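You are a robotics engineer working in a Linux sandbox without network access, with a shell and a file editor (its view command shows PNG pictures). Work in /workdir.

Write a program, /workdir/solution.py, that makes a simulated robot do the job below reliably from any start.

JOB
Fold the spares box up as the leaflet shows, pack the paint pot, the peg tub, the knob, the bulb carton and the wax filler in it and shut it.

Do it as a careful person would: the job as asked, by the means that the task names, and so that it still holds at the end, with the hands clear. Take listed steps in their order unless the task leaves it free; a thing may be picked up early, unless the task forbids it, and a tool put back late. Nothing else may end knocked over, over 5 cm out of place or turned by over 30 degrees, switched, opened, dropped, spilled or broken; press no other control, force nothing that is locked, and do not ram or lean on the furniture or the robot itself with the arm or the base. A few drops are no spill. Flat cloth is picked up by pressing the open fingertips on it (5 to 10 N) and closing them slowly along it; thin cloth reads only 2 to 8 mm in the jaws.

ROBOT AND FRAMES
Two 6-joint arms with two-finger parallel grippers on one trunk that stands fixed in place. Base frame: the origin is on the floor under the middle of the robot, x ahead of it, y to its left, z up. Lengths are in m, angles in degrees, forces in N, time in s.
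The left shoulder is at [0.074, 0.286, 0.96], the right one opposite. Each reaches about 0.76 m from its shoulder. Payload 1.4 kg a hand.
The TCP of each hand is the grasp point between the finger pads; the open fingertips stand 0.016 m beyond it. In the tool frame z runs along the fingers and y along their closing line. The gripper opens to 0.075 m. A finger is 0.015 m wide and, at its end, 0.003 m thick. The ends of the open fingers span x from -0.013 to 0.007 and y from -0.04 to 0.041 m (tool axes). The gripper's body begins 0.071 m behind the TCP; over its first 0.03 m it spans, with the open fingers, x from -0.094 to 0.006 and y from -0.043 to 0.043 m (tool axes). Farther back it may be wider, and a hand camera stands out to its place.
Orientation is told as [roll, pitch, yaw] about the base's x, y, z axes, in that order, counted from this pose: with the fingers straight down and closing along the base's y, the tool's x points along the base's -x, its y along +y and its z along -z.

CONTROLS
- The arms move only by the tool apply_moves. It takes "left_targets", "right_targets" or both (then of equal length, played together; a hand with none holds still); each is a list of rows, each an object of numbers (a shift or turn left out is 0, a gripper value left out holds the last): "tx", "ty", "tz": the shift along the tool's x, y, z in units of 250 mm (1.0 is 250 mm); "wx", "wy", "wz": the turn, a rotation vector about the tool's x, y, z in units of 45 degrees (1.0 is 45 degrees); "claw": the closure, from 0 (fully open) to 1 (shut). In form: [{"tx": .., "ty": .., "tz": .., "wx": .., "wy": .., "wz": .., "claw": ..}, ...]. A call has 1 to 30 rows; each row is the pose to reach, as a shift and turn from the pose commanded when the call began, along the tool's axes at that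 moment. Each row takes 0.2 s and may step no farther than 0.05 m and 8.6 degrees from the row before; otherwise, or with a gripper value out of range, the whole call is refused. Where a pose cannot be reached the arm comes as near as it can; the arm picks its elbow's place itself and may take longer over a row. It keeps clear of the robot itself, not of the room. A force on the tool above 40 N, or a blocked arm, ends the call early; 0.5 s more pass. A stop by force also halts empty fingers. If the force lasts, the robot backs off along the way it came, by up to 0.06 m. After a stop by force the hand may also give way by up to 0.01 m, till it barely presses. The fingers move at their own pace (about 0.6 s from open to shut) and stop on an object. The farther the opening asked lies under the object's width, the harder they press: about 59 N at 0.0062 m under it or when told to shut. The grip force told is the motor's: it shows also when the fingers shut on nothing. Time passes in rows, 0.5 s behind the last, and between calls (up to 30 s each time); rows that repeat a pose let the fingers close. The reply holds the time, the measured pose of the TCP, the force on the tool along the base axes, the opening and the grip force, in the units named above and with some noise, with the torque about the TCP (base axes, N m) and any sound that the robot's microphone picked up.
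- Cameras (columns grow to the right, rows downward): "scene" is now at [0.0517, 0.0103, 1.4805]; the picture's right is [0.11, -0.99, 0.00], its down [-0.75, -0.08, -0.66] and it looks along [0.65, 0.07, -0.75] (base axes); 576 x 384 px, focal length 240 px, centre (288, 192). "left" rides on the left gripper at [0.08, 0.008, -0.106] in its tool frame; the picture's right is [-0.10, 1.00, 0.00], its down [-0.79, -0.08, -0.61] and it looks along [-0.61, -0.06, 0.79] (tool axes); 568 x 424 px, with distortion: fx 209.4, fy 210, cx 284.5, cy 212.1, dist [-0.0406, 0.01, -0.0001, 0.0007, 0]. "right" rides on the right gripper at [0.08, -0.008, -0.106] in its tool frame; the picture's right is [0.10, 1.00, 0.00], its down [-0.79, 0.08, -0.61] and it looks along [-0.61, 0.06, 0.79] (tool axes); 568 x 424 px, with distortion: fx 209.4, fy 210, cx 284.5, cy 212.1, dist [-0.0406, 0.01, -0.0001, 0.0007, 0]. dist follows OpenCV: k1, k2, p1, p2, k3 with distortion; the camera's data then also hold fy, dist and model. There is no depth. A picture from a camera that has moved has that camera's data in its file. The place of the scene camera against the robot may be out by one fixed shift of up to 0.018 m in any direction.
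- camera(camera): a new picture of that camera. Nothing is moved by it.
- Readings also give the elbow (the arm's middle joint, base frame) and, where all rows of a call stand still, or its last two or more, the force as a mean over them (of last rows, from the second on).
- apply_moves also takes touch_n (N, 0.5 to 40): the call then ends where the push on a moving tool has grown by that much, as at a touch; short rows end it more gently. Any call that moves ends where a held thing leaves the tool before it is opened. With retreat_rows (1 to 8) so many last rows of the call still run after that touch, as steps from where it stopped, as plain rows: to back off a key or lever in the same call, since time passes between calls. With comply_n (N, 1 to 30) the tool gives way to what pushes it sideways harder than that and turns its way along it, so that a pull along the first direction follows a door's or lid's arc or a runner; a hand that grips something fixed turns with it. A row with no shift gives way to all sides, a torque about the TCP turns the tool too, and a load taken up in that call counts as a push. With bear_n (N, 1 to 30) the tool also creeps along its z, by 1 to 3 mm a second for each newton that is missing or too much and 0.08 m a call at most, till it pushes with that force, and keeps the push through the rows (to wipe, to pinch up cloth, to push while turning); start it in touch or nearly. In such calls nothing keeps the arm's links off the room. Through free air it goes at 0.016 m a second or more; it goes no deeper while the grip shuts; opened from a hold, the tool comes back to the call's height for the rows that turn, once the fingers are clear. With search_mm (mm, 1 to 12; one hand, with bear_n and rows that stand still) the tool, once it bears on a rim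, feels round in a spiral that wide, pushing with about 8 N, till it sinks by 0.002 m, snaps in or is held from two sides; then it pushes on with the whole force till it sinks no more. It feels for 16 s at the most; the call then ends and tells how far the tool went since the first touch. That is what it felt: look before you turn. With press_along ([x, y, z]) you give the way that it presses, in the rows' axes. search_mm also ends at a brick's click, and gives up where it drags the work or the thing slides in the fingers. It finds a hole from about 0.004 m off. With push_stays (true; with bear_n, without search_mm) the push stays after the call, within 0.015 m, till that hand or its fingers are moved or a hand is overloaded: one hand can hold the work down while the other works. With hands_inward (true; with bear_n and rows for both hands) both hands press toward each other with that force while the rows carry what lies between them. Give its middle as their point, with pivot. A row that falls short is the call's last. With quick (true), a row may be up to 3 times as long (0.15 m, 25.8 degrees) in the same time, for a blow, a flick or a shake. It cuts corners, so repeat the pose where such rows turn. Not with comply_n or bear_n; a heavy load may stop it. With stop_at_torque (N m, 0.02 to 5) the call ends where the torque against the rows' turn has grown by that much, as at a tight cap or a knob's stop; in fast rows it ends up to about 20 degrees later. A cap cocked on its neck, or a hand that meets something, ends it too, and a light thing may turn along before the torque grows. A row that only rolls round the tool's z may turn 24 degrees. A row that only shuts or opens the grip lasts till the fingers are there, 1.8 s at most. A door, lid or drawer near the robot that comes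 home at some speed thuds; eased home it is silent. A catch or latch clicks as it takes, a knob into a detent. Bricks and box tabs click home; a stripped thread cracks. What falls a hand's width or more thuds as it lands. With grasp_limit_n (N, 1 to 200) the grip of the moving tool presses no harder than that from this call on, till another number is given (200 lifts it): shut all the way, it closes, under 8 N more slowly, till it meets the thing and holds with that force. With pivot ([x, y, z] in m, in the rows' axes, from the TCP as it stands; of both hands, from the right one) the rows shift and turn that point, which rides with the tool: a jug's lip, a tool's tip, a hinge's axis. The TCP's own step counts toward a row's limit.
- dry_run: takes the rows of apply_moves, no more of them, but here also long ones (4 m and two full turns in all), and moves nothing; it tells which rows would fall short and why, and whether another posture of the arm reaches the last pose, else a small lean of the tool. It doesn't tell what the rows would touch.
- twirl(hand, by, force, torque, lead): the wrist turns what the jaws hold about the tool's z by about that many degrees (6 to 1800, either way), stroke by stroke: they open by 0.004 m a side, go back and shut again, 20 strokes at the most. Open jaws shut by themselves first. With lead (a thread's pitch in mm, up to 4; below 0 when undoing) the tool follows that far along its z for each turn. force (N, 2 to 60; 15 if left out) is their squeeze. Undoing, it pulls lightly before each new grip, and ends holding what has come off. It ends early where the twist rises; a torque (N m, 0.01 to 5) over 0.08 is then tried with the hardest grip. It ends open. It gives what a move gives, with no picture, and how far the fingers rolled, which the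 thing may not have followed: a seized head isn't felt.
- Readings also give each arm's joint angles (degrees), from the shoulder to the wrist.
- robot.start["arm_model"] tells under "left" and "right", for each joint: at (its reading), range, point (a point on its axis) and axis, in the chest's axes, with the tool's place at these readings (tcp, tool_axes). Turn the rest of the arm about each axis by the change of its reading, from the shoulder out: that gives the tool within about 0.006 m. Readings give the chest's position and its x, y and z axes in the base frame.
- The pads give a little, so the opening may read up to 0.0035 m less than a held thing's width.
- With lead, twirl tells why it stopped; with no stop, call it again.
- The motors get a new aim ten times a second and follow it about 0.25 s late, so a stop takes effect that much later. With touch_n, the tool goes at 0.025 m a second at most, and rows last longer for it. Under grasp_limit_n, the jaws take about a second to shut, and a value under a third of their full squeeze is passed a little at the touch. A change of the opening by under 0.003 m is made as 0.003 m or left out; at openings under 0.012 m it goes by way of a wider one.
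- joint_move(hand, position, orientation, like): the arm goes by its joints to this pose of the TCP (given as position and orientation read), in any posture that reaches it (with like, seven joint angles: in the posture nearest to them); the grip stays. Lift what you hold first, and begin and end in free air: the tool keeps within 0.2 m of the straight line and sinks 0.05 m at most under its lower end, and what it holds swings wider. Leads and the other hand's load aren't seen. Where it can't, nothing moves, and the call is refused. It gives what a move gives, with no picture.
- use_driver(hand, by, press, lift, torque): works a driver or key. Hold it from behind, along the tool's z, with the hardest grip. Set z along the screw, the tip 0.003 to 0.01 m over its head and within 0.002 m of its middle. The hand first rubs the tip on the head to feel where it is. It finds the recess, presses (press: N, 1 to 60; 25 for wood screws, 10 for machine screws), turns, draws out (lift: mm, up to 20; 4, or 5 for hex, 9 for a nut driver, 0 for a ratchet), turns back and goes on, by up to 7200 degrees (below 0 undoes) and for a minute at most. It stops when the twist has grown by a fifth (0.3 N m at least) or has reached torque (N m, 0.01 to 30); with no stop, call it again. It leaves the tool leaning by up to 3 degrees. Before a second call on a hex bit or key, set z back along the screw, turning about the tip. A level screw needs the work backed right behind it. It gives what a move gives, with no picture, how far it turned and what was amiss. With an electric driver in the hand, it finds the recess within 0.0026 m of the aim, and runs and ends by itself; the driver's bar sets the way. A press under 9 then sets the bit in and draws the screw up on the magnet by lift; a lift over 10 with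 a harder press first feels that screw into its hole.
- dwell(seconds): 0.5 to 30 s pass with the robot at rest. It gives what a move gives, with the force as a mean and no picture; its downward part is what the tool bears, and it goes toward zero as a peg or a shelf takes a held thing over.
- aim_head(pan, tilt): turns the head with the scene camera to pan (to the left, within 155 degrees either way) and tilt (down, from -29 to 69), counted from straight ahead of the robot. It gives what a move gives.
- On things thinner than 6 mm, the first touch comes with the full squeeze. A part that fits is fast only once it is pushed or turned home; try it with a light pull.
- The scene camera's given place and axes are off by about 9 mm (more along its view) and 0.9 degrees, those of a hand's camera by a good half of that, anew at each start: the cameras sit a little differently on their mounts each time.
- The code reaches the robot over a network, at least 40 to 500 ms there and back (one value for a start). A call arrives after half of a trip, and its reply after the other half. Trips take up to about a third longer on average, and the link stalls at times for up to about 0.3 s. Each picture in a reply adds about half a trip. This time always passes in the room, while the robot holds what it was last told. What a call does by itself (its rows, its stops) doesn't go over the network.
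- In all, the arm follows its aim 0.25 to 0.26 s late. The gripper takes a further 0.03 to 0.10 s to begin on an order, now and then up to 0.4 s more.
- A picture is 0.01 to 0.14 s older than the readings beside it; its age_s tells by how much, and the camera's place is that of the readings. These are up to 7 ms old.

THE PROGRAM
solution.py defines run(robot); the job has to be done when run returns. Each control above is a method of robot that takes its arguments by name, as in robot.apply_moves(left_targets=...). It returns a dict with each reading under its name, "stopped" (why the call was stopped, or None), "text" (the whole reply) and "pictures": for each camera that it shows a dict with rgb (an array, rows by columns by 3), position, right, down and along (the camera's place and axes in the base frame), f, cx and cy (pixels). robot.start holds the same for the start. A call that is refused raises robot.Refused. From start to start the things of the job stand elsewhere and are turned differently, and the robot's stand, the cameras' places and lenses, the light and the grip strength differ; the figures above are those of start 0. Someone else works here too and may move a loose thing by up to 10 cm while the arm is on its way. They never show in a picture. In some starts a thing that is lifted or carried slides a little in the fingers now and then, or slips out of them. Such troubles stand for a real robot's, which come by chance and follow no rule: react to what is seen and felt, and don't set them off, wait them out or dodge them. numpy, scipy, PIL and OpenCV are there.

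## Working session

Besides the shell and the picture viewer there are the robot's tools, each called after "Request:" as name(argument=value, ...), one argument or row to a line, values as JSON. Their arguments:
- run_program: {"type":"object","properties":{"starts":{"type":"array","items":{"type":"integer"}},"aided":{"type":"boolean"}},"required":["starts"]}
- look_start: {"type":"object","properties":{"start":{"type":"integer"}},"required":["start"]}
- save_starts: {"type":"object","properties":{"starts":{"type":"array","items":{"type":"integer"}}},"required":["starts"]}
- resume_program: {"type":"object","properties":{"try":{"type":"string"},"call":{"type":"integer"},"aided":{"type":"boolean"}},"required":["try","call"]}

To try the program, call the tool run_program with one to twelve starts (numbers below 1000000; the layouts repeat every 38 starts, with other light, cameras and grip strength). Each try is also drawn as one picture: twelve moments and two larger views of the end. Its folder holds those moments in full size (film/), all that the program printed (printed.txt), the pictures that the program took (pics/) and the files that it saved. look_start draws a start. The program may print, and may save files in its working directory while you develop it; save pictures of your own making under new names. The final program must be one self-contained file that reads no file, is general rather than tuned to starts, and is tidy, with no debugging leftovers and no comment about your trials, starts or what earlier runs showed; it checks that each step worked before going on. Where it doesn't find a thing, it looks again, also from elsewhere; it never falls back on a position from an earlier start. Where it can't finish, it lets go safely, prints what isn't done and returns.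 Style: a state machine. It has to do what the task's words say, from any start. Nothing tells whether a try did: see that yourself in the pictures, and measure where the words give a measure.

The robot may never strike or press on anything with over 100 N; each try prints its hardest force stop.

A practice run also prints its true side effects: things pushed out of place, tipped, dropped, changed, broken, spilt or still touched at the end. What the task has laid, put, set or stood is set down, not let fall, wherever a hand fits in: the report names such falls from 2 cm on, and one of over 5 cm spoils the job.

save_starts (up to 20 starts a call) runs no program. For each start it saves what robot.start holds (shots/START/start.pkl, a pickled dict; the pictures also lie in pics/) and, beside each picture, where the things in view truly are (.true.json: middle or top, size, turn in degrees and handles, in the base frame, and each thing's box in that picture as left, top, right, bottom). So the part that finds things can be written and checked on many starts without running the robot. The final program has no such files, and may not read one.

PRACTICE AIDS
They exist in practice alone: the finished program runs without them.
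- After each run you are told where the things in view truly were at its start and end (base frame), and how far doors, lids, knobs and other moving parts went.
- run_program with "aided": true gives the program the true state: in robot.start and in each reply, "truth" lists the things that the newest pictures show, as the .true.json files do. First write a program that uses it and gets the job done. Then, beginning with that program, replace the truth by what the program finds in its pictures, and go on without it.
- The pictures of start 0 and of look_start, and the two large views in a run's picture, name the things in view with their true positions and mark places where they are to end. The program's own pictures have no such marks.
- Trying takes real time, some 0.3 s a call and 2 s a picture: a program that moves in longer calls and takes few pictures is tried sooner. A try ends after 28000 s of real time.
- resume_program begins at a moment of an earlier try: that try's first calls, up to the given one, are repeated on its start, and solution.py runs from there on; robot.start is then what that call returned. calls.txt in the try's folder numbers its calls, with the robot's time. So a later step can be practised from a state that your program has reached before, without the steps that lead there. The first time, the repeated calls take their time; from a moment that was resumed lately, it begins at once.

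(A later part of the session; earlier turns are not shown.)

```bash
cd /workdir; cat src/1_geometry.py src/2_box.py
```

```text
"""Fold the spares box as the leaflet shows, pack the five spares in it and shut it.

Lengths are in metres and angles in degrees; a pose is a 4 x 4 matrix. There are three frames:
  work frame  the robot's base frame, lowered so that z = 0 is the table top
  box frame   the middle of the box's floor, x towards the lid, y towards its left side
  hand frame  the tool's axes, midway between the fingertips
"""
import collections
import contextlib
import copy
import itertools
import re
from functools import partial

import cv2
import numpy as np
from numpy.linalg import inv, norm
from scipy.optimize import least_squares, minimize
from scipy.spatial.transform import Rotation

X, Y, Z = np.eye(3)
LEFT, RIGHT = 1, -1
DOWN = np.diag([-1.0, 1.0, -1.0, 1.0])  # a hand with its fingers straight down, closing along y
TABLE_GUESS = 0.74  # a common bench height; calibration measures the rest


class Setback(Exception):
    """A step did not go as it should. The hands let go and the job is looked at afresh."""


# ---------------------------------------------------------------------------------------------
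# Poses
# ---------------------------------------------------------------------------------------------

def shift(x=0.0, y=0.0, z=0.0):
    offset = np.stack(np.broadcast_arrays(x, y, z), -1)
    pose = np.tile(np.eye(4), offset.shape[:-1] + (1, 1))
    pose[..., :3, 3] = offset
    return pose


def turn(axis, degrees, about=(0.0, 0.0, 0.0)):
    angle = np.radians(degrees)[..., None, None]
    skew = np.cross(np.eye(3), axis)
    rotation = np.eye(3) + np.sin(angle) * skew + (1 - np.cos(angle)) * (skew @ skew)
    pose = np.tile(np.eye(4), np.shape(degrees) + (1, 1))
    pose[..., :3, :3] = rotation
    pose[..., :3, 3] = about - rotation @ about
    return pose


def placed(x, y, yaw):
    """A pose flat on the table."""
    return shift(x, y) @ turn(Z, yaw)


def place_of(pose):
    """The x, y and yaw of a pose that is flat on the table."""
    return np.array([pose[0, 3], pose[1, 3], np.degrees(np.arctan2(pose[1, 0], pose[0, 0]))])


def pose_from(vector):
    """A pose from a shift and a rotation vector in radians."""
    pose = shift(*vector[:3])
    pose[:3, :3] = Rotation.from_rotvec(vector[3:]).as_matrix()
    return pose


def vector_from(pose):
    return np.r_[pose[:3, 3], Rotation.from_matrix(pose[:3, :3]).as_rotvec()]


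def carry(pose, points):
    """Points given in a pose's frame, in the frame that the pose is given in."""
    return points @ np.swapaxes(pose[..., :3, :3], -1, -2) + pose[..., None, :3, 3]


def raised(pose, height):
    return shift(z=height) @ pose


def backed(pose, distance):
    """A hand pose drawn back along the fingers."""
    return pose @ shift(z=-distance)


def span(first, last, step=8.0):
    return np.linspace(first, last, int(np.ceil(abs(last - first) / step)) + 1)


def wrap(degrees, period=360.0):
    return (degrees + period / 2) % period - period / 2


def unit(vectors):
    return vectors / (norm(vectors, axis=-1, keepdims=True) + 1e-12)


def dot(vectors, others):
    return (vectors * others).sum(-1)


def cos_sin(degrees):
    return np.cos(np.radians(degrees)), np.sin(np.radians(degrees))


# ---------------------------------------------------------------------------------------------
# The arms
# ---------------------------------------------------------------------------------------------

FULL_GAP = 0.075
TIP_FROM_TCP = shift(z=0.016)
UPPER_ARM, FOREARM, FOREARM_DROP, WRIST = 0.264, 0.245, 0.06, 0.074
TIP_FROM_WRIST = np.array([0.044, 0.0, 0.1823])
WRIST_TO_TOOL = np.array([[0, 0, 1, 0], [0, 1, 0, 0], [-1, 0, 0, 0], [0, 0, 0, 1.0]])
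JOINT_RANGE = np.array([[-148, -88, 2, -88, 2, -118], [173, 118, 175, 88, 178, 118.0]])
EASY_RANGE = JOINT_RANGE + [[1, 1, 22, 1, 1, 1], [-1] * 6]  # nor is the elbow quite straight
BEAM_FRONT, BEAM_TOP, FOOT_TOP = 0.177, 0.875 - TABLE_GUESS, 0.99 - TABLE_GUESS
BEAM_FACE = BEAM_FRONT - 0.015  # the hands are kept farther from the beam than the card need be
JOINT_STIFFNESS = np.radians([80, 80, 80, 10, 10, 10])  # N m for each degree
METRES_PER_DEGREE = 0.0025  # weighs the room left in a joint against a clearance

# Balls (x, y, z, radius) in the hand frame: the gripper's body, the wrist and the camera.
HAND_BALLS = np.array([
    [-0.020, -0.022, -0.108, 0.028], [-0.020, 0.022, -0.108, 0.028],
    [-0.068, -0.022, -0.108, 0.028], [-0.068, 0.022, -0.108, 0.028],
    [-0.044, 0.0, -0.150, 0.035], [-0.044, 0.0, -0.195, 0.038],
    [0.040, 0.0, -0.130, 0.012], [0.085, 0.0, -0.128, 0.026]])
# One finger: x, distance outward from its pad, z, radius.
FINGER_BALLS = np.array([
    [-0.001, 0.001, -0.003, 0.004], [-0.005, 0.002, -0.015, 0.007], [0.0, 0.003, -0.032, 0.007],
    [-0.022, 0.004, -0.032, 0.009], [-0.002, 0.008, -0.058, 0.010], [-0.042, 0.008, -0.058, 0.012]])
FINGER_HULL = np.array([
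    [0.007, 0, 0.002], [-0.01, 0, 0.002], [0.007, 0.005, 0.002], [-0.01, 0.005, 0.002],
    [0.009, -0.001, -0.085], [0.009, 0.026, -0.085], [-0.08, 0, -0.085], [-0.08, 0.02, -0.085]])

# The errors of an arm's readings, with the mean and spread expected of each.
ERROR_MEAN = np.r_[[0] * 6, 0, 2, 2, 5, 5, 12, 0, 0, -0.0035, 0, -0.017, 0, [0] * 6]
ERROR_SPREAD = np.r_[[2.3] * 6,  # joint offsets
                     0.1, 4, 4, 5, 6, 6,  # sag, in degrees for each metre of the hand's lever
                     [0.006] * 3, 0.01, 0.01, 0.001,  # the arm's foot
                     [0.005] * 3, [0.006] * 3]  # the camera's mount


def hand_balls(gap):
    fingers = [FINGER_BALLS * [1, way, 1, 1] + [0, way * gap / 2, 0, 0] for way in (1, -1)]
    return np.vstack(fingers + [HAND_BALLS])


class Arm:
    """Closed-form kinematics of one arm, and what lies between its readings and the truth."""

    def __init__(self, side):
        self.side = side
        self.name = 'left' if side == LEFT else 'right'
        self.foot = np.array([0.06, 0.3 * side, 0.96 - TABLE_GUESS])
        self.axes = np.array([-side * Z, Y, Y, Y, side * Z, -side * Z])
        self.set_errors(ERROR_MEAN, np.eye(4))

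    def set_errors(self, errors, stand):
        self.offsets, self.sag = errors[:6], errors[6:12]
        self.stand = stand @ shift(*self.foot) @ pose_from(errors[12:18]) @ shift(*-self.foot)
        self.mount = pose_from(errors[18:])

    def links(self, joints):
        """The frames of the six joints, and that of the hand."""
        seats = (shift(*self.foot), shift(x=0.02), shift(z=UPPER_ARM),
                 shift(FOREARM, 0, FOREARM_DROP), shift(x=WRIST), WRIST_TO_TOOL)
        angles = np.moveaxis(joints - np.array([0, 0, 90, 0, 90, 0]), -1, 0)
        frames, frame = [], np.eye(4)
        for seat, axis, angle in zip(seats, self.axes, angles):
            frame = frame @ seat @ turn(axis, angle)
            frames.append(frame)
        return frames + [frame @ shift(*TIP_FROM_WRIST)]

    def solve(self, pose):
        """The joint angles for a hand pose, and how far the arm is from full stretch."""
        wrist = pose[..., :3, 3] - pose[..., :3, :3] @ TIP_FROM_WRIST - self.foot
        ahead = unit(wrist * [1, 1, 0])
        across = np.cross(Z, ahead)
        tool_x, fingers = pose[..., :3, 0], pose[..., :3, 2]
        dip = np.arctan2(-fingers[..., 2], (fingers * ahead).sum(-1))
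        swing = np.arcsin(np.clip((fingers * across).sum(-1), -1, 1))
        out = (wrist * ahead).sum(-1) - 0.02 - WRIST * np.cos(dip)
        up = wrist[..., 2] + WRIST * np.sin(dip)
        a, b, c = UPPER_ARM, np.hypot(FOREARM, FOREARM_DROP), np.hypot(out, up)
        at_shoulder = np.arccos(np.clip((a * a + c * c - b * b) / (2 * a * c), -1, 1))
        at_elbow = np.arccos(np.clip((a * a + b * b - c * c) / (2 * a * b), -1, 1))
        shoulder = np.pi / 2 - np.arctan2(up, out) - at_shoulder
        elbow = np.pi / 2 + np.arctan2(FOREARM_DROP, FOREARM) - at_elbow
        unrolled = -ahead * np.sin(dip)[..., None] - Z * np.cos(dip)[..., None]
        roll = np.arctan2((tool_x * np.cross(fingers, unrolled)).sum(-1),
                          (tool_x * unrolled).sum(-1))
        joints = [-self.side * np.arctan2(ahead[..., 1], ahead[..., 0]), shoulder,
                  elbow + np.pi / 2, dip - shoulder - elbow, np.pi / 2 + self.side * swing,
                  -self.side * roll]
        return np.degrees(np.stack(joints, -1)), a + b - c

    def torques(self, joints, force, point=(0.0, 0.0, 0.0)):
        """The torques about the joints of a force at a point of the hand."""
        *frames, hand = self.links(joints)
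        point = carry(hand, np.array([point]))[..., 0, :]
        return np.stack([(np.cross(frame[..., :3, :3] @ axis, point - frame[..., :3, 3]) * force).sum(-1)
                         for frame, axis in zip(frames, self.axes)], -1)

    def misreading(self, joints):
        """By how much the joints truly stand off these readings."""
        return self.offsets + self.sag * self.torques(joints, -Z, (-0.03, 0.0, -0.126))

    def true_pose(self, joints):
        return self.stand @ self.links(joints + self.misreading(joints))[-1]

    def joints_for(self, pose):
        """The readings at which the hand truly is at a pose."""
        joints = self.solve(inv(self.stand) @ pose)[0]
        return joints - self.misreading(joints - self.offsets)

    def nearest_joints(self, pose):
        """The readings for a pose, or for a slightly different one if it is just out of reach."""
        def misfit(joints):
            return vector_from(inv(pose) @ self.true_pose(joints)) / np.repeat([0.012, 0.35], 3)

        joints = self.joints_for(pose)
        if (joints == np.clip(joints, *EASY_RANGE)).all():
            return joints
        fit = least_squares(misfit, np.clip(joints, *EASY_RANGE), bounds=EASY_RANGE, ftol=1e-4)
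        if norm(fit.fun) > 1:
            raise Setback(f'the {self.name} hand cannot reach')
        return fit.x

    def pushing(self, pose, force):
        """Where to aim the soft arm so that the fingertips stay at a pose and push with a force."""
        joints = self.nearest_joints(pose)
        return self.true_pose(joints + self.torques(joints, force) / JOINT_STIFFNESS)

    def digging(self, poses, ways):
        """How hard fingertips that rub these ways over the table are dug into it by friction, as
        the joints give. Near 1 they jam."""
        joints = self.reach(poses)[0]
        lifting = self.torques(joints, Z) / JOINT_STIFFNESS
        return dot(lifting, self.torques(joints, ways)) / dot(lifting, self.torques(joints, Z))

    def reach(self, pose):
        """Rough readings for a pose, and the room that is left in the joints and in stretch."""
        joints, stretch = self.solve(inv(self.stand) @ pose)
        joints = joints - self.offsets
        to_stop = np.minimum(joints - JOINT_RANGE[0], JOINT_RANGE[1] - joints).min(-1)
        return joints, np.minimum(to_stop * METRES_PER_DEGREE, 1.5 * stretch)

    def balls(self, joints):
        """The middles and radii of balls that cover the hand and the forearm."""
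        frames = self.links(joints)
        hand = np.vstack([[0.0, 0.0, -0.02, 0.02], HAND_BALLS])
        forearm = np.array([[0.0, 0, 0, 0.055], [0.08, 0, 0.055, 0.04], [0.16, 0, 0.06, 0.035],
                            [FOREARM, 0, FOREARM_DROP, 0.04]])
        middles = [carry(frames[-1], hand[:, :3]), carry(frames[2], forearm[:, :3])]
        return np.concatenate(middles, -2), np.r_[hand[:, 3], forearm[:, 3]]


def trunk_clearance(middles, radii):
    """How far balls are from the beam that carries the arms and from the arms' feet."""
    x, y, z = np.moveaxis(middles, -1, 0)
    beam = np.hypot(np.maximum(x - BEAM_FRONT, 0), np.maximum(z - BEAM_TOP, 0))
    foot = np.hypot(np.maximum(np.hypot(x - 0.06, abs(y) - 0.3) - 0.075, 0),
                    np.maximum(z - FOOT_TOP, 0))
    return (np.minimum(beam, foot) - radii).min(-1)


def ball_clearance(middles, radii, other_middles, other_radii):
    apart = norm(middles[..., :, None, :] - other_middles[..., None, :, :], axis=-1)
    return (apart - radii[:, None] - other_radii).min((-1, -2))


# ---------------------------------------------------------------------------------------------
# The box: flat panels on creases
# ---------------------------------------------------------------------------------------------

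CARD = 0.0028
SIDE_Y, EAR_X, WALL_X, LID_X, FLAP_X, WING_Y = 0.1065, 0.0731, 0.0766, 0.1237, 0.267, 0.1018
EDGE_Y = 0.1537
SIDE_NAME = {LEFT: 'left', RIGHT: 'right'}


def both_halves(half):
    return half + [(x, -y) for x, y in reversed(half)]


def blank_panels():
    """Rows of name, parent, a point on the crease, the crease's axis and the flat outline."""
    rows = [
        ('floor', None, (0, 0), Z, both_halves([(-WALL_X, SIDE_Y), (WALL_X, SIDE_Y)])),
        ('front wall', 'floor', (-WALL_X, 0), Y, both_halves([(-0.1236, 0.107), (-WALL_X, 0.107)])),
        ('wall top', 'front wall', (-0.1236, 0), Y,
         both_halves([(-0.1304, 0.1035), (-0.1236, 0.1035)])),
        ('inner wall', 'wall top', (-0.1304, 0), Y,
         both_halves([(-0.1765, 0.101), (-0.1304, 0.1035)])),
        ('back wall', 'floor', (WALL_X, 0), -Y, both_halves([(WALL_X, 0.107), (LID_X, 0.107)])),
        ('lid', 'back wall', (LID_X, 0), -Y, both_halves([(LID_X, WING_Y), (FLAP_X, WING_Y)])),
        ('lid flap', 'lid', (FLAP_X, 0), -Y, both_halves([(FLAP_X, 0.0965), (0.3056, 0.087)]))]
    for side, name in SIDE_NAME.items():
        for part, parent, (x, y), axis, outline in (
                ('side', 'floor', (0, SIDE_Y), side * X,
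                 [(-EAR_X, SIDE_Y), (-EAR_X, EDGE_Y), (EAR_X, EDGE_Y), (EAR_X, SIDE_Y)]),
                ('front ear', f'{name} side', (-EAR_X, 0), Y,
                 [(-0.134, 0.11), (-0.134, 0.142), (-0.1144, 0.1518), (-EAR_X, 0.1518),
                  (-EAR_X, 0.11)]),
                ('back ear', f'{name} side', (EAR_X, 0), -Y,
                 [(EAR_X, 0.11), (EAR_X, 0.1518), (0.1076, 0.1518), (0.126, 0.142), (0.126, 0.11)]),
                ('lid wing', 'lid', (0, WING_Y), side * X,
                 [(0.1283, WING_Y), (0.1326, 0.115), (0.144, 0.126), (0.171, 0.141),
                  (0.244, 0.141), (0.2594, WING_Y)])):
            outline = [(u, side * v) for u, v in outline][::side]
            rows.append((f'{name} {part}', parent, (x, side * y), axis, outline))
    return rows


class Blank:
    """The cut of the blank, with points along the panels' edges for matching to pictures."""

    def __init__(self):
        self.names, parents, points, axes, outlines = zip(*blank_panels())
        self.parents = [None if name is None else self.names.index(name) for name in parents]
        self.pivots = np.array([(x, y, CARD / 2) for x, y in points])
        self.axes = np.array(axes)
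        self.carried_by = np.eye(len(self.names), dtype=bool)
        self.borders = np.tile([0.0, 0.0, -1.0], (len(self.names), 6, 1))
        self.corners, edges = [], []
        for panel, outline in enumerate(outlines):
            if panel:
                self.carried_by[panel] |= self.carried_by[self.parents[panel]]
            corners = np.array([(x, y, CARD / 2) for x, y in outline])
            self.corners.append(corners)
            for k, (start, end) in enumerate(zip(corners, np.roll(corners, -1, 0))):
                outward = np.cross(Z, unit(end - start))
                self.borders[panel, k] = [*outward[:2], -outward @ start]
                count = int(norm(end - start) / 0.006)
                edges += [(panel, start + (end - start) * (i + 0.5) / count, outward)
                          for i in range(count)]
        self.edge_panels, self.edge_points, self.edge_outward = map(np.array, zip(*edges))

    def beyond(self, flat):
        """How far points (panels, points, 3), each in its panel's frame, are outside of it."""
        lines = self.borders
        return (flat[..., :2] @ np.swapaxes(lines[..., :2], 1, 2) + lines[:, None, :, 2]).max(-1)


BLANK = Blank()
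TRAY = {'front wall': 90, 'wall top': 79, 'inner wall': 100.5, 'left side': 89, 'right side': 89,
        'left front ear': 90, 'right front ear': 90}  # as they lock when the tabs click home
TUCKED = {'lid flap': 88, 'left lid wing': 88, 'right lid wing': 88, 'left back ear': 90,
          'right back ear': 90}
SHUT = TUCKED | {'back wall': 88, 'lid': 93}


class Box:
    """Where the box lies and how far each crease is folded."""

    def __init__(self, pose, angles=None):
        self.pose = pose
        self.angles = dict.fromkeys(BLANK.names, 0.0) | (angles or {})

    def changed(self, angles=None, pose=None):
        return Box(self.pose if pose is None else pose, self.angles | (angles or {}))

    def raised_lid(self):
        """The lid's angle from where it lay flat: 180 when it is shut."""
        return self.angles['back wall'] + self.angles['lid']

    def raised_front(self):
        """The same for the far end of the front wall's flap."""
        return sum(self.angles[name] for name in ('front wall', 'wall top', 'inner wall'))

    def is_locked(self, name):
        """Whether a crease is held by other panels, and mostly hidden by them."""
        if name in TRAY:
            return abs(self.angles['inner wall'] - TRAY['inner wall']) < 0.1
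        return name in TUCKED and self.raised_lid() > 160

    def frames(self):
        """For each panel, the pose that takes it from the flat blank to where it is."""
        frames = [self.pose]
        for panel, name in list(enumerate(BLANK.names))[1:]:
            fold = turn(BLANK.axes[panel], self.angles[name], BLANK.pivots[panel])
            frames.append(frames[BLANK.parents[panel]] @ fold)
        return np.array(frames)

    def frame(self, name):
        return self.frames()[BLANK.names.index(name)]

    def edges(self):
        """Points on the panels' edges, the way out of the panel there, and its normal."""
        frames = self.frames()[BLANK.edge_panels]
        points = carry(frames, BLANK.edge_points[:, None])[:, 0]
        outward = np.einsum('nij,nj->ni', frames[:, :3, :3], BLANK.edge_outward)
        return points, outward, frames[:, :3, 2]

    def clearance(self, middles, radii):
        """How far balls (..., balls, 3) are from the card."""
        flat = carry(inv(self.frames()), middles.reshape(-1, 3))
        apart = np.hypot(np.maximum(BLANK.beyond(flat), 0), flat[..., 2] - CARD / 2).min(0)
        return (apart.reshape(middles.shape[:-1]) - radii - CARD / 2).min(-1)

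    def first_hit(self, eye, points):
        """The panel that each ray from the eye through a point meets first (-1: none), and
        how far along the way to that point."""
        to_flat = inv(self.frames())
        origin = carry(to_flat, eye[None])
        rays = carry(to_flat, points) - origin
        along = (CARD / 2 - origin[..., 2]) / (rays[..., 2] + 1e-12)
        inside = BLANK.beyond(origin + rays * along[..., None]) < CARD / 2
        along = np.where(inside & (along > 0), along, np.inf)
        nearest = along.min(0)
        return np.where(np.isfinite(nearest), along.argmin(0), -1), nearest


def in_box(box, points):
    return (abs(carry(inv(box.pose), points)[..., :2]) < [WALL_X, SIDE_Y]).all(-1)
```

```bash
cd /workdir; cat src/3_vision.py
```

```text
# ---------------------------------------------------------------------------------------------
# Seeing the box
# ---------------------------------------------------------------------------------------------

CARD_WARMTH = 0.1  # log(green / blue) of card above that of the table
EDGE_WIDTH = 3  # pixels on each side of an edge that are compared


def sample(image, pixels):
    pixels = pixels.astype(np.float32).reshape(len(pixels), -1, 2)
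    return cv2.remap(image, pixels, None, cv2.INTER_LINEAR, borderMode=cv2.BORDER_REPLICATE)


class Picture:
    """One picture, with its camera's pose in the work frame."""

    def __init__(self, data, pose, joints=None):
        self.pose, self.joints = pose, joints
        self.focal = np.array([data['f'], data.get('fy', data['f'])])
        self.centre = np.array([data['cx'], data['cy']])
        self.distortion = data.get('dist', [0.0] * 5)
        self.rgb = cv2.GaussianBlur(data['rgb'].astype(np.float32), (0, 0), 0.7)
        red, green, blue = np.moveaxis(np.log(self.rgb + 4), -1, 0)
        self.warmth, self.redness, self.light = green - blue, red - green, (red + green + blue) / 3
        self.colours = self.cardness = self.hidden = None
        self.fingers = np.zeros(self.light.shape, bool)

    def project(self, points, pose=None):
        local = carry(inv(self.pose if pose is None else pose), points)
        x, y = np.moveaxis(local[..., :2] / np.maximum(local[..., 2:], 1e-3), -1, 0)
        k1, k2, p1, p2, k3 = self.distortion
        r = np.minimum(x * x + y * y, 4)
        scale = 1 + r * (k1 + r * (k2 + r * k3))
        bent = np.stack([x * scale + 2 * p1 * x * y + p2 * (r + 2 * x * x),
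                         y * scale + p1 * (r + 2 * y * y) + 2 * p2 * x * y], -1)
        return self.centre + self.focal * bent

    def shows(self, pixels, border=4):
        return ((pixels > border) & (pixels < np.array(self.light.shape[::-1]) - border)).all(-1)

    def silhouette(self, points):
        """The pixels that a convex body covers."""
        corners = cv2.convexHull(np.int32(np.clip(self.project(points), -2000, 2000)))
        return cv2.fillConvexPoly(np.zeros(self.light.shape, np.uint8), corners, 1) > 0

    def sum_over(self, row_sums, points):
        """The sum of an image over a convex body's silhouette, from the sums along its rows."""
        corners = cv2.convexHull(self.project(points).astype(np.float32))[:, 0]
        sides = np.roll(corners, -1, 0) - corners
        along = corners[:, None] + sides[:, None] * (np.arange(8)[:, None] + 0.5) / 8 - [0.5, 0]
        return sample(row_sums, along).mean(1) @ sides[:, 1]

    def card_colours(self, blank):
        """The warmth, brightness and redness of the card, taken from the flat blank."""
        middle = np.array(list(itertools.product(span(-0.12, 0.26, 0.01), span(-0.08, 0.08, 0.01), [0])))
        pixels = self.project(carry(blank.pose, middle))
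        pixels = pixels[self.shows(pixels)]
        values = np.array([sample(image, pixels) for image in (self.warmth, self.light, self.redness)])
        return np.median(values[:, values[1] > np.percentile(values[1], 80) - 0.3], 1)

    def set_colours(self, colours):
        """Tell card from table, and mask what is neither. All things look warmer in the shade."""
        self.colours = colours
        shade = np.maximum(colours[1] - self.light, 0)
        cardness = (self.warmth - colours[0]) / CARD_WARMTH + 1 - shade
        self.cardness = np.clip(cardness, 0, 1).astype(np.float32)
        self.hidden = cv2.dilate(np.float32(cv2.blur(cardness, (3, 3)) < -0.95), np.ones((5, 5)))
        return self

    def expected_edges(self, box, pose):
        """The edges of the box that should show: card against table, or lit against shaded.
        Inner corners are left out, as shadows lie along them."""
        points, outward, normals = box.edges()
        eye = pose[:3, 3]
        distance = norm(points - eye, axis=1)
        sight = (points - eye) / distance[:, None]
        tangents = np.cross(outward, normals)
        across = unit(np.cross(sight, tangents))
        across *= np.sign(dot(across, outward) + 1e-9)[:, None]
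        corners = points + normals * np.sign(dot(across, normals))[:, None] * CARD / 2
        step = (CARD + 1.5 * distance / self.focal[0])[:, None]
        behind = box.first_hit(eye, corners + across * step)[0]
        faces, outline = box.frames()[behind], behind < 0
        lit = (np.sign(dot(faces[:, :3, 2], sight)) * faces[:, 2, 2]
               - np.sign(dot(normals, sight)) * normals[:, 2])
        apart = abs(dot(corners - faces[:, :3, 3], faces[:, :3, 2]) - CARD / 2)
        over_beam = points + (eye - points) * np.clip(BEAM_TOP / eye[2], 0, 1)
        visible = (((1 - box.first_hit(eye, points)[1]) * distance < 0.006)
                   & (np.minimum(points[:, 0], over_beam[:, 0]) > BEAM_FRONT + 0.025)
                   & self.shows(self.project(points, pose)) & (sight @ pose[:3, 2] > 0.3))
        keep = visible & (outline | (abs(lit) > 0.35) & (apart > 0.006))
        return (np.where(outline[:, None], corners, points)[keep], tangents[keep], across[keep],
                np.where(outline, 0, np.sign(lit))[keep], BLANK.edge_panels[keep])

    def match(self, box, pose, reach):
        """Look for the expected edges within so many metres of where they should be."""
        points, tangents, across, shading, panels = self.expected_edges(box, pose)
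        if not len(points):
            return None
        pixels = self.project(points, pose)
        slopes = np.stack([self.project(points + 1e-4 * axis, pose) - pixels
                           for axis in (X, Y, Z)], -1) / 1e-4
        normals = unit(np.einsum('nij,nj->ni', slopes, tangents))[:, ::-1] * [1, -1]
        normals *= np.sign(np.einsum('ni,nij,nj->n', normals, slopes, across))[:, None]
        slopes = np.einsum('ni,nij->nj', normals, slopes)
        window = np.clip(reach * norm(slopes, axis=1), 1.5, 30)
        half = int(window.max()) + 2
        steps = np.arange(-half - EDGE_WIDTH, half + EDGE_WIDTH + 1)
        lines = pixels[:, None] + normals[:, None] * steps[:, None]
        values = np.where(shading[:, None] == 0, sample(self.cardness, lines),
                          shading[:, None] * sample(self.light, lines) / 0.3).astype(np.float32)
        kernel = np.r_[[1.0] * EDGE_WIDTH, 0, [-1.0] * EDGE_WIDTH][None] / EDGE_WIDTH
        inner = slice(EDGE_WIDTH, -EDGE_WIDTH)
        hidden = cv2.filter2D(sample(self.hidden, lines), -1, abs(kernel))[:, inner] > 0.01
        response = cv2.filter2D(values, -1, kernel)[:, inner]
        before, peak, after = response[:, :-2], response[:, 1:-1], response[:, 2:]
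        found = np.where((peak >= before) & (peak >= after) & ~hidden[:, 1:-1],
                         np.clip(peak, 0, 1), 0)
        offsets = (np.arange(1 - half, half)
                   + 0.5 * (before - after) / np.minimum(before - 2 * peak + after, -1e-6))
        worth = found * np.exp(-0.5 * (np.clip(offsets, -99, 99) / window[:, None]) ** 2)
        best = np.arange(len(points)), worth.argmax(1)
        return dict(points=points, panels=panels, slopes=slopes, window=window,
                    offsets=offsets[best], found=(found[best] > 0.45) & (worth[best] > 0.05),
                    worth=worth[best], open=~hidden[:, half], outline=shading == 0)


def edge_jacobians(box, eye, match):
    """How the matched edges move in the picture with the box's place, the creases and the camera."""
    points, slopes = match['points'], match['slopes']
    frames = box.frames()
    axes = np.einsum('pij,pj->pi', frames[:, :3, :3], BLANK.axes)
    pivots = carry(frames, BLANK.pivots[:, None])[:, 0]
    turns = (np.cross(axes, points[:, None] - pivots) * slopes[:, None]).sum(-1)
    of_box = np.c_[slopes[:, :2], np.radians(turns) * BLANK.carried_by[match['panels']]]
    return of_box, -np.c_[slopes, np.cross(points - eye, slopes)]


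def nudged(pose, vector):
    """A camera's pose after a small shift and a small turn about its own place."""
    return shift(*pose[:3, 3]) @ pose_from(vector) @ shift(*-pose[:3, 3]) @ pose


def fit_box(box, pictures, box_slack, camera_slacks, reaches):
    """Fit the box's place and creases, and each camera's pose, to the edges in the pictures.

    The slacks say how far each may be off: x, y, yaw and the creases; each camera's shift and turn.
    Returns the box, the cameras' poses and the information that the edges gave on all of these.
    """
    size = len(box_slack)
    prior = np.diag(np.r_[box_slack, np.repeat(camera_slacks, 3)] ** -2.0)
    change, information = np.zeros(len(prior)), np.zeros_like(prior)

    def state():
        angles = {name: box.angles[name] + by for name, by in zip(BLANK.names[1:], change[3:])}
        poses = [nudged(picture.pose, by) for picture, by in zip(pictures, change[size:].reshape(-1, 6))]
        return Box(placed(*place_of(box.pose) + change[:3]), angles), poses

    for reach in reaches:
        now, poses = state()
        rows, offsets, spreads = [np.zeros((0, len(prior)))], [[]], [[]]
        for k, (picture, pose) in enumerate(zip(pictures, poses)):
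            match = picture.match(now, pose, reach)
            if match is None:
                continue
            row = np.zeros((len(match['points']), len(prior)))
            row[:, :size], row[:, size + 6 * k:size + 6 * k + 6] = edge_jacobians(now, pose[:3, 3], match)
            found = match['found']
            rows.append(row[found])
            offsets.append(match['offsets'][found])
            spreads.append(np.maximum(match['window'] / 4, np.where(match['outline'], 0.7, 1.0))[found])
        rows, offsets, spreads = map(np.concatenate, (rows, offsets, spreads))
        step = np.zeros(len(prior))
        for _ in range(6):
            weights = 0.5 / (spreads ** 2 + (offsets - rows @ step) ** 2)
            information = rows.T @ (rows * weights[:, None])
            step = np.linalg.solve(information + prior, rows.T @ (weights * offsets) - prior @ change)
        change += step
    return *state(), information


def agreement(box, pictures, poses, reach=0.002):
    """For each panel, how many of its edge points are borne out, and how many should be."""
    tally = np.zeros((2, len(BLANK.names)))
    for picture, pose in zip(pictures, poses):
        match = picture.match(box, pose, reach)
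        if match is not None:
            seen = match['open']
            tally += [np.bincount(match['panels'][seen], counts[seen], len(BLANK.names))
                      for counts in (np.minimum(match['worth'] / 0.7, 1), np.ones(len(seen)))]
    return tally


OWN_CAMERA, OTHER_CAMERA = (0.0007, 0.002), (0.003, 0.006)  # slack of a camera's shift and turn
CHAINS = [('back wall', 'lid'), ('front wall', 'wall top', 'inner wall')] + [
    (name,) for name in BLANK.names if name.startswith(('left', 'right', 'lid '))]


class Sighting:
    """The box as it suits some pictures best, starting from a guess that is not far off."""

    def __init__(self, guess, pictures, camera_slacks=(OTHER_CAMERA,) * 3, doubt=1.0):
        self.pictures = pictures
        creases = [1e-3 if guess.is_locked(name) else 8 if guess.angles[name] > 3 else 2
                   for name in BLANK.names[1:]]
        reaches = [reach for reach in (0.03, 0.02, 0.012, 0.007) if reach < 0.035 * doubt]
        slack = np.r_[np.array([0.02, 0.02, 6]) * doubt, np.array(creases) * np.sqrt(doubt)]
        self.box, self.poses, _ = fit_box(guess, pictures, slack, camera_slacks, reaches + [0.004, 0.003])
        self.found, self.expected = agreement(self.box, pictures, self.poses)
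        self.share = self.found.sum() / max(self.expected.sum(), 1)
        self.merit = self.found.sum() - 0.45 * self.expected.sum()

    def belies(self, chain):
        """Whether one of these panels is not seen where it should be."""
        panels = [BLANK.names.index(name) for name in chain]
        return (self.found < 0.62 * self.expected - 2)[panels].any()

    def rescanned(self, chain):
        """The best sighting over all the angles that a chain of creases may have."""
        def merit(box):
            found, expected = agreement(box, self.pictures, self.poses, 0.006 * len(chain)).sum(1)
            return found - 0.45 * expected

        grid = itertools.product(*(span(0, 110 if len(chain) == 1 else 92, 3 + 5 * len(chain)) for _ in chain))
        guesses = sorted((self.box.changed(dict(zip(chain, angles))) for angles in grid), key=merit)
        best = max((Sighting(guess, self.pictures) for guess in guesses[-1 - len(chain):]),
                   key=lambda sighting: sighting.merit)
        return best if best.merit > self.merit + 5 else self


# ---------------------------------------------------------------------------------------------
# The table and what stands on it
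# ---------------------------------------------------------------------------------------------

CELL = 0.005
MAP_CORNER = np.array([0.0, -0.7])
MAP_POINTS = np.stack(np.meshgrid(np.arange(0, 1.0, CELL), np.arange(-0.7, 0.8, CELL), [0.0],
                                  indexing='ij'), -1)[:, :, 0]
WORK_AREA = (abs(MAP_POINTS[..., 0] - 0.45) < 0.25) & (abs(MAP_POINTS[..., 1]) < 0.42)
BOARD_HEIGHT = 0.012


def from_above(picture, image, height=0.0):
    """An image of this picture as a map of the plane at that height."""
    return sample(image, picture.project(MAP_POINTS + height * Z))


def distance_to(mask):
    """A map of the distance to a region; inside of it, less than zero."""
    outside, inside = (cv2.distanceTransform(np.uint8(part), cv2.DIST_L2, 5) for part in (~mask, mask))
    return np.where(mask, 0.5 - inside, outside - 0.5) * CELL


def opened(mask, size):
    disc = cv2.getStructuringElement(cv2.MORPH_ELLIPSE, (size, size))
    return cv2.morphologyEx(mask.astype(np.uint8), cv2.MORPH_OPEN, disc) > 0


def largest_part(mask):
    count, labels, stats, _ = cv2.connectedComponentsWithStats(mask.astype(np.uint8))
    return labels == 1 + stats[1:, 4].argmax() if count > 1 else mask


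def hull_of(mask):
    filled = np.zeros(mask.shape, np.uint8)
    if mask.any():
        cv2.fillConvexPoly(filled, cv2.convexHull(cv2.findNonZero(mask.astype(np.uint8))), 1)
    return filled > 0


def search_box(picture, box, ignore, yaws):
    """Where on the table the outline of the box, folded as it is, suits the scene picture best."""
    card = from_above(picture, picture.cardness) * ~ignore
    eye, middle, size = picture.pose[:3, 3], box.pose[:2, 3], 80
    found = []
    for yaw in yaws:
        shape = np.zeros((2 * size + 1, 2 * size + 1), np.uint8)
        for frame, corners in zip(box.changed(pose=placed(*middle, yaw)).frames(), BLANK.corners):
            corners = carry(frame, corners)
            on_table = eye[:2] + (corners - eye)[:, :2] * eye[2] / (eye[2] - corners[:, 2:])
            cv2.fillPoly(shape, [np.int32((on_table - middle)[:, ::-1] / CELL + size + 0.5)], 1)
        shape = shape.astype(np.float32)
        scores = cv2.filter2D(card, -1, 1.1 * shape - cv2.GaussianBlur(shape, (0, 0), 3))
        best = np.where(WORK_AREA, scores, -np.inf).argmax()
        found.append((scores.flat[best], *MAP_POINTS.reshape(-1, 3)[best, :2], yaw))
    return box.changed(pose=placed(*max(found)[1:]))


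def find_box(guess, pictures, doubtful=None):
    """The box in a scene picture and others, even if it was moved or a fold is not as expected."""
    sighting = Sighting(guess, pictures)
    if sighting.share < 0.75:
        scene, yaw = pictures[0], place_of(guess.pose)[2]
        far = norm(MAP_POINTS - guess.pose[:3, 3], axis=-1) > 0.45
        moved = search_box(scene, guess, far, span(yaw - 60, yaw + 60, 4))
        sighting = max(sighting, Sighting(moved, pictures), key=lambda sighting: sighting.merit)
    for chain in CHAINS:
        if not guess.is_locked(chain[0]) and (doubtful in chain or sighting.belies(chain)):
            sighting = sighting.rescanned(chain)
    return sighting


def search_blank(picture):
    """The flat blank in a first scene picture, whose colours are set on the way."""
    warmth, redness, light = (from_above(picture, image)
                              for image in (picture.warmth, picture.redness, picture.light))
    bright = WORK_AREA & (light > np.percentile(light[WORK_AREA], 75) - 0.2)
    card = bright & (warmth > np.percentile(warmth[bright], 70))
    picture.set_colours([np.median(image[card]) for image in (warmth, light, redness)])
    board = (redness > picture.colours[2] + 0.04) | (light < picture.colours[1] - 0.3)
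    blank = search_box(picture, Box(placed(0.4, 0.0, 0.0)), board, range(-180, 180, 4))
    picture.set_colours(picture.card_colours(blank))
    return blank


class Room:
    """Maps of the table top, the board and the things that stand tall on the table."""

    def __init__(self, picture, blank):
        cardness = (from_above(picture, picture.warmth) - picture.colours[0]) / CARD_WARMTH + 1
        light = from_above(picture, picture.light) - picture.colours[1]
        card = distance_to(blank.clearance(MAP_POINTS[:, :, None], np.zeros(1)) < 0.002) < 0.012
        in_view = picture.shows(picture.project(MAP_POINTS)) & (MAP_POINTS[..., 0] > 0.22)
        wood = (abs(cardness) < 0.55) & (light > -0.55)
        free = largest_part(opened((wood | card) & in_view, 5))
        top = hull_of(opened(free & wood, 5) | in_box(blank, MAP_POINTS))
        white = (cardness < -0.6) & (light > -0.15) & (distance_to(top) < 0.15)
        count, labels = cv2.connectedComponents(opened(top & ~free, 5).astype(np.uint8))
        brown = np.bincount(labels.ravel(), ((cardness > 0.3) * 1.0 - white).ravel(), count)
        self.board = hull_of(labels == 1 + brown[1:].argmax()) if count > 1 else labels > 0
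        tall = opened((top & ~free | white) & in_view & (distance_to(self.board) > 0.03), 7)
        first_row = in_view.any(1).argmax()
        top[:first_row] = top[first_row + 1]
        self.to_board, self.to_tall = distance_to(self.board), distance_to(tall)
        self.on_table = -distance_to(top)
        self.spares = {}  # the poses of those that are not in the box

    @staticmethod
    def read(chart, points):
        cells = np.int32((points[..., :2] - MAP_CORNER) / CELL + 0.5)
        return chart[np.clip(cells[..., 0], 0, chart.shape[0] - 1),
                     np.clip(cells[..., 1], 0, chart.shape[1] - 1)]

    def clearance(self, middles, radii):
        """How far balls (..., balls, 3) are from the board, the spares and what stands tall."""
        board = np.maximum(self.read(self.to_board, middles), middles[..., 2] - BOARD_HEIGHT)
        apart = (np.minimum(board, self.read(self.to_tall, middles)) - radii).min(-1)
        for name, pose in self.spares.items():
            apart = np.minimum(apart, SPARES[name].clearance(pose, middles, radii))
        return apart
```

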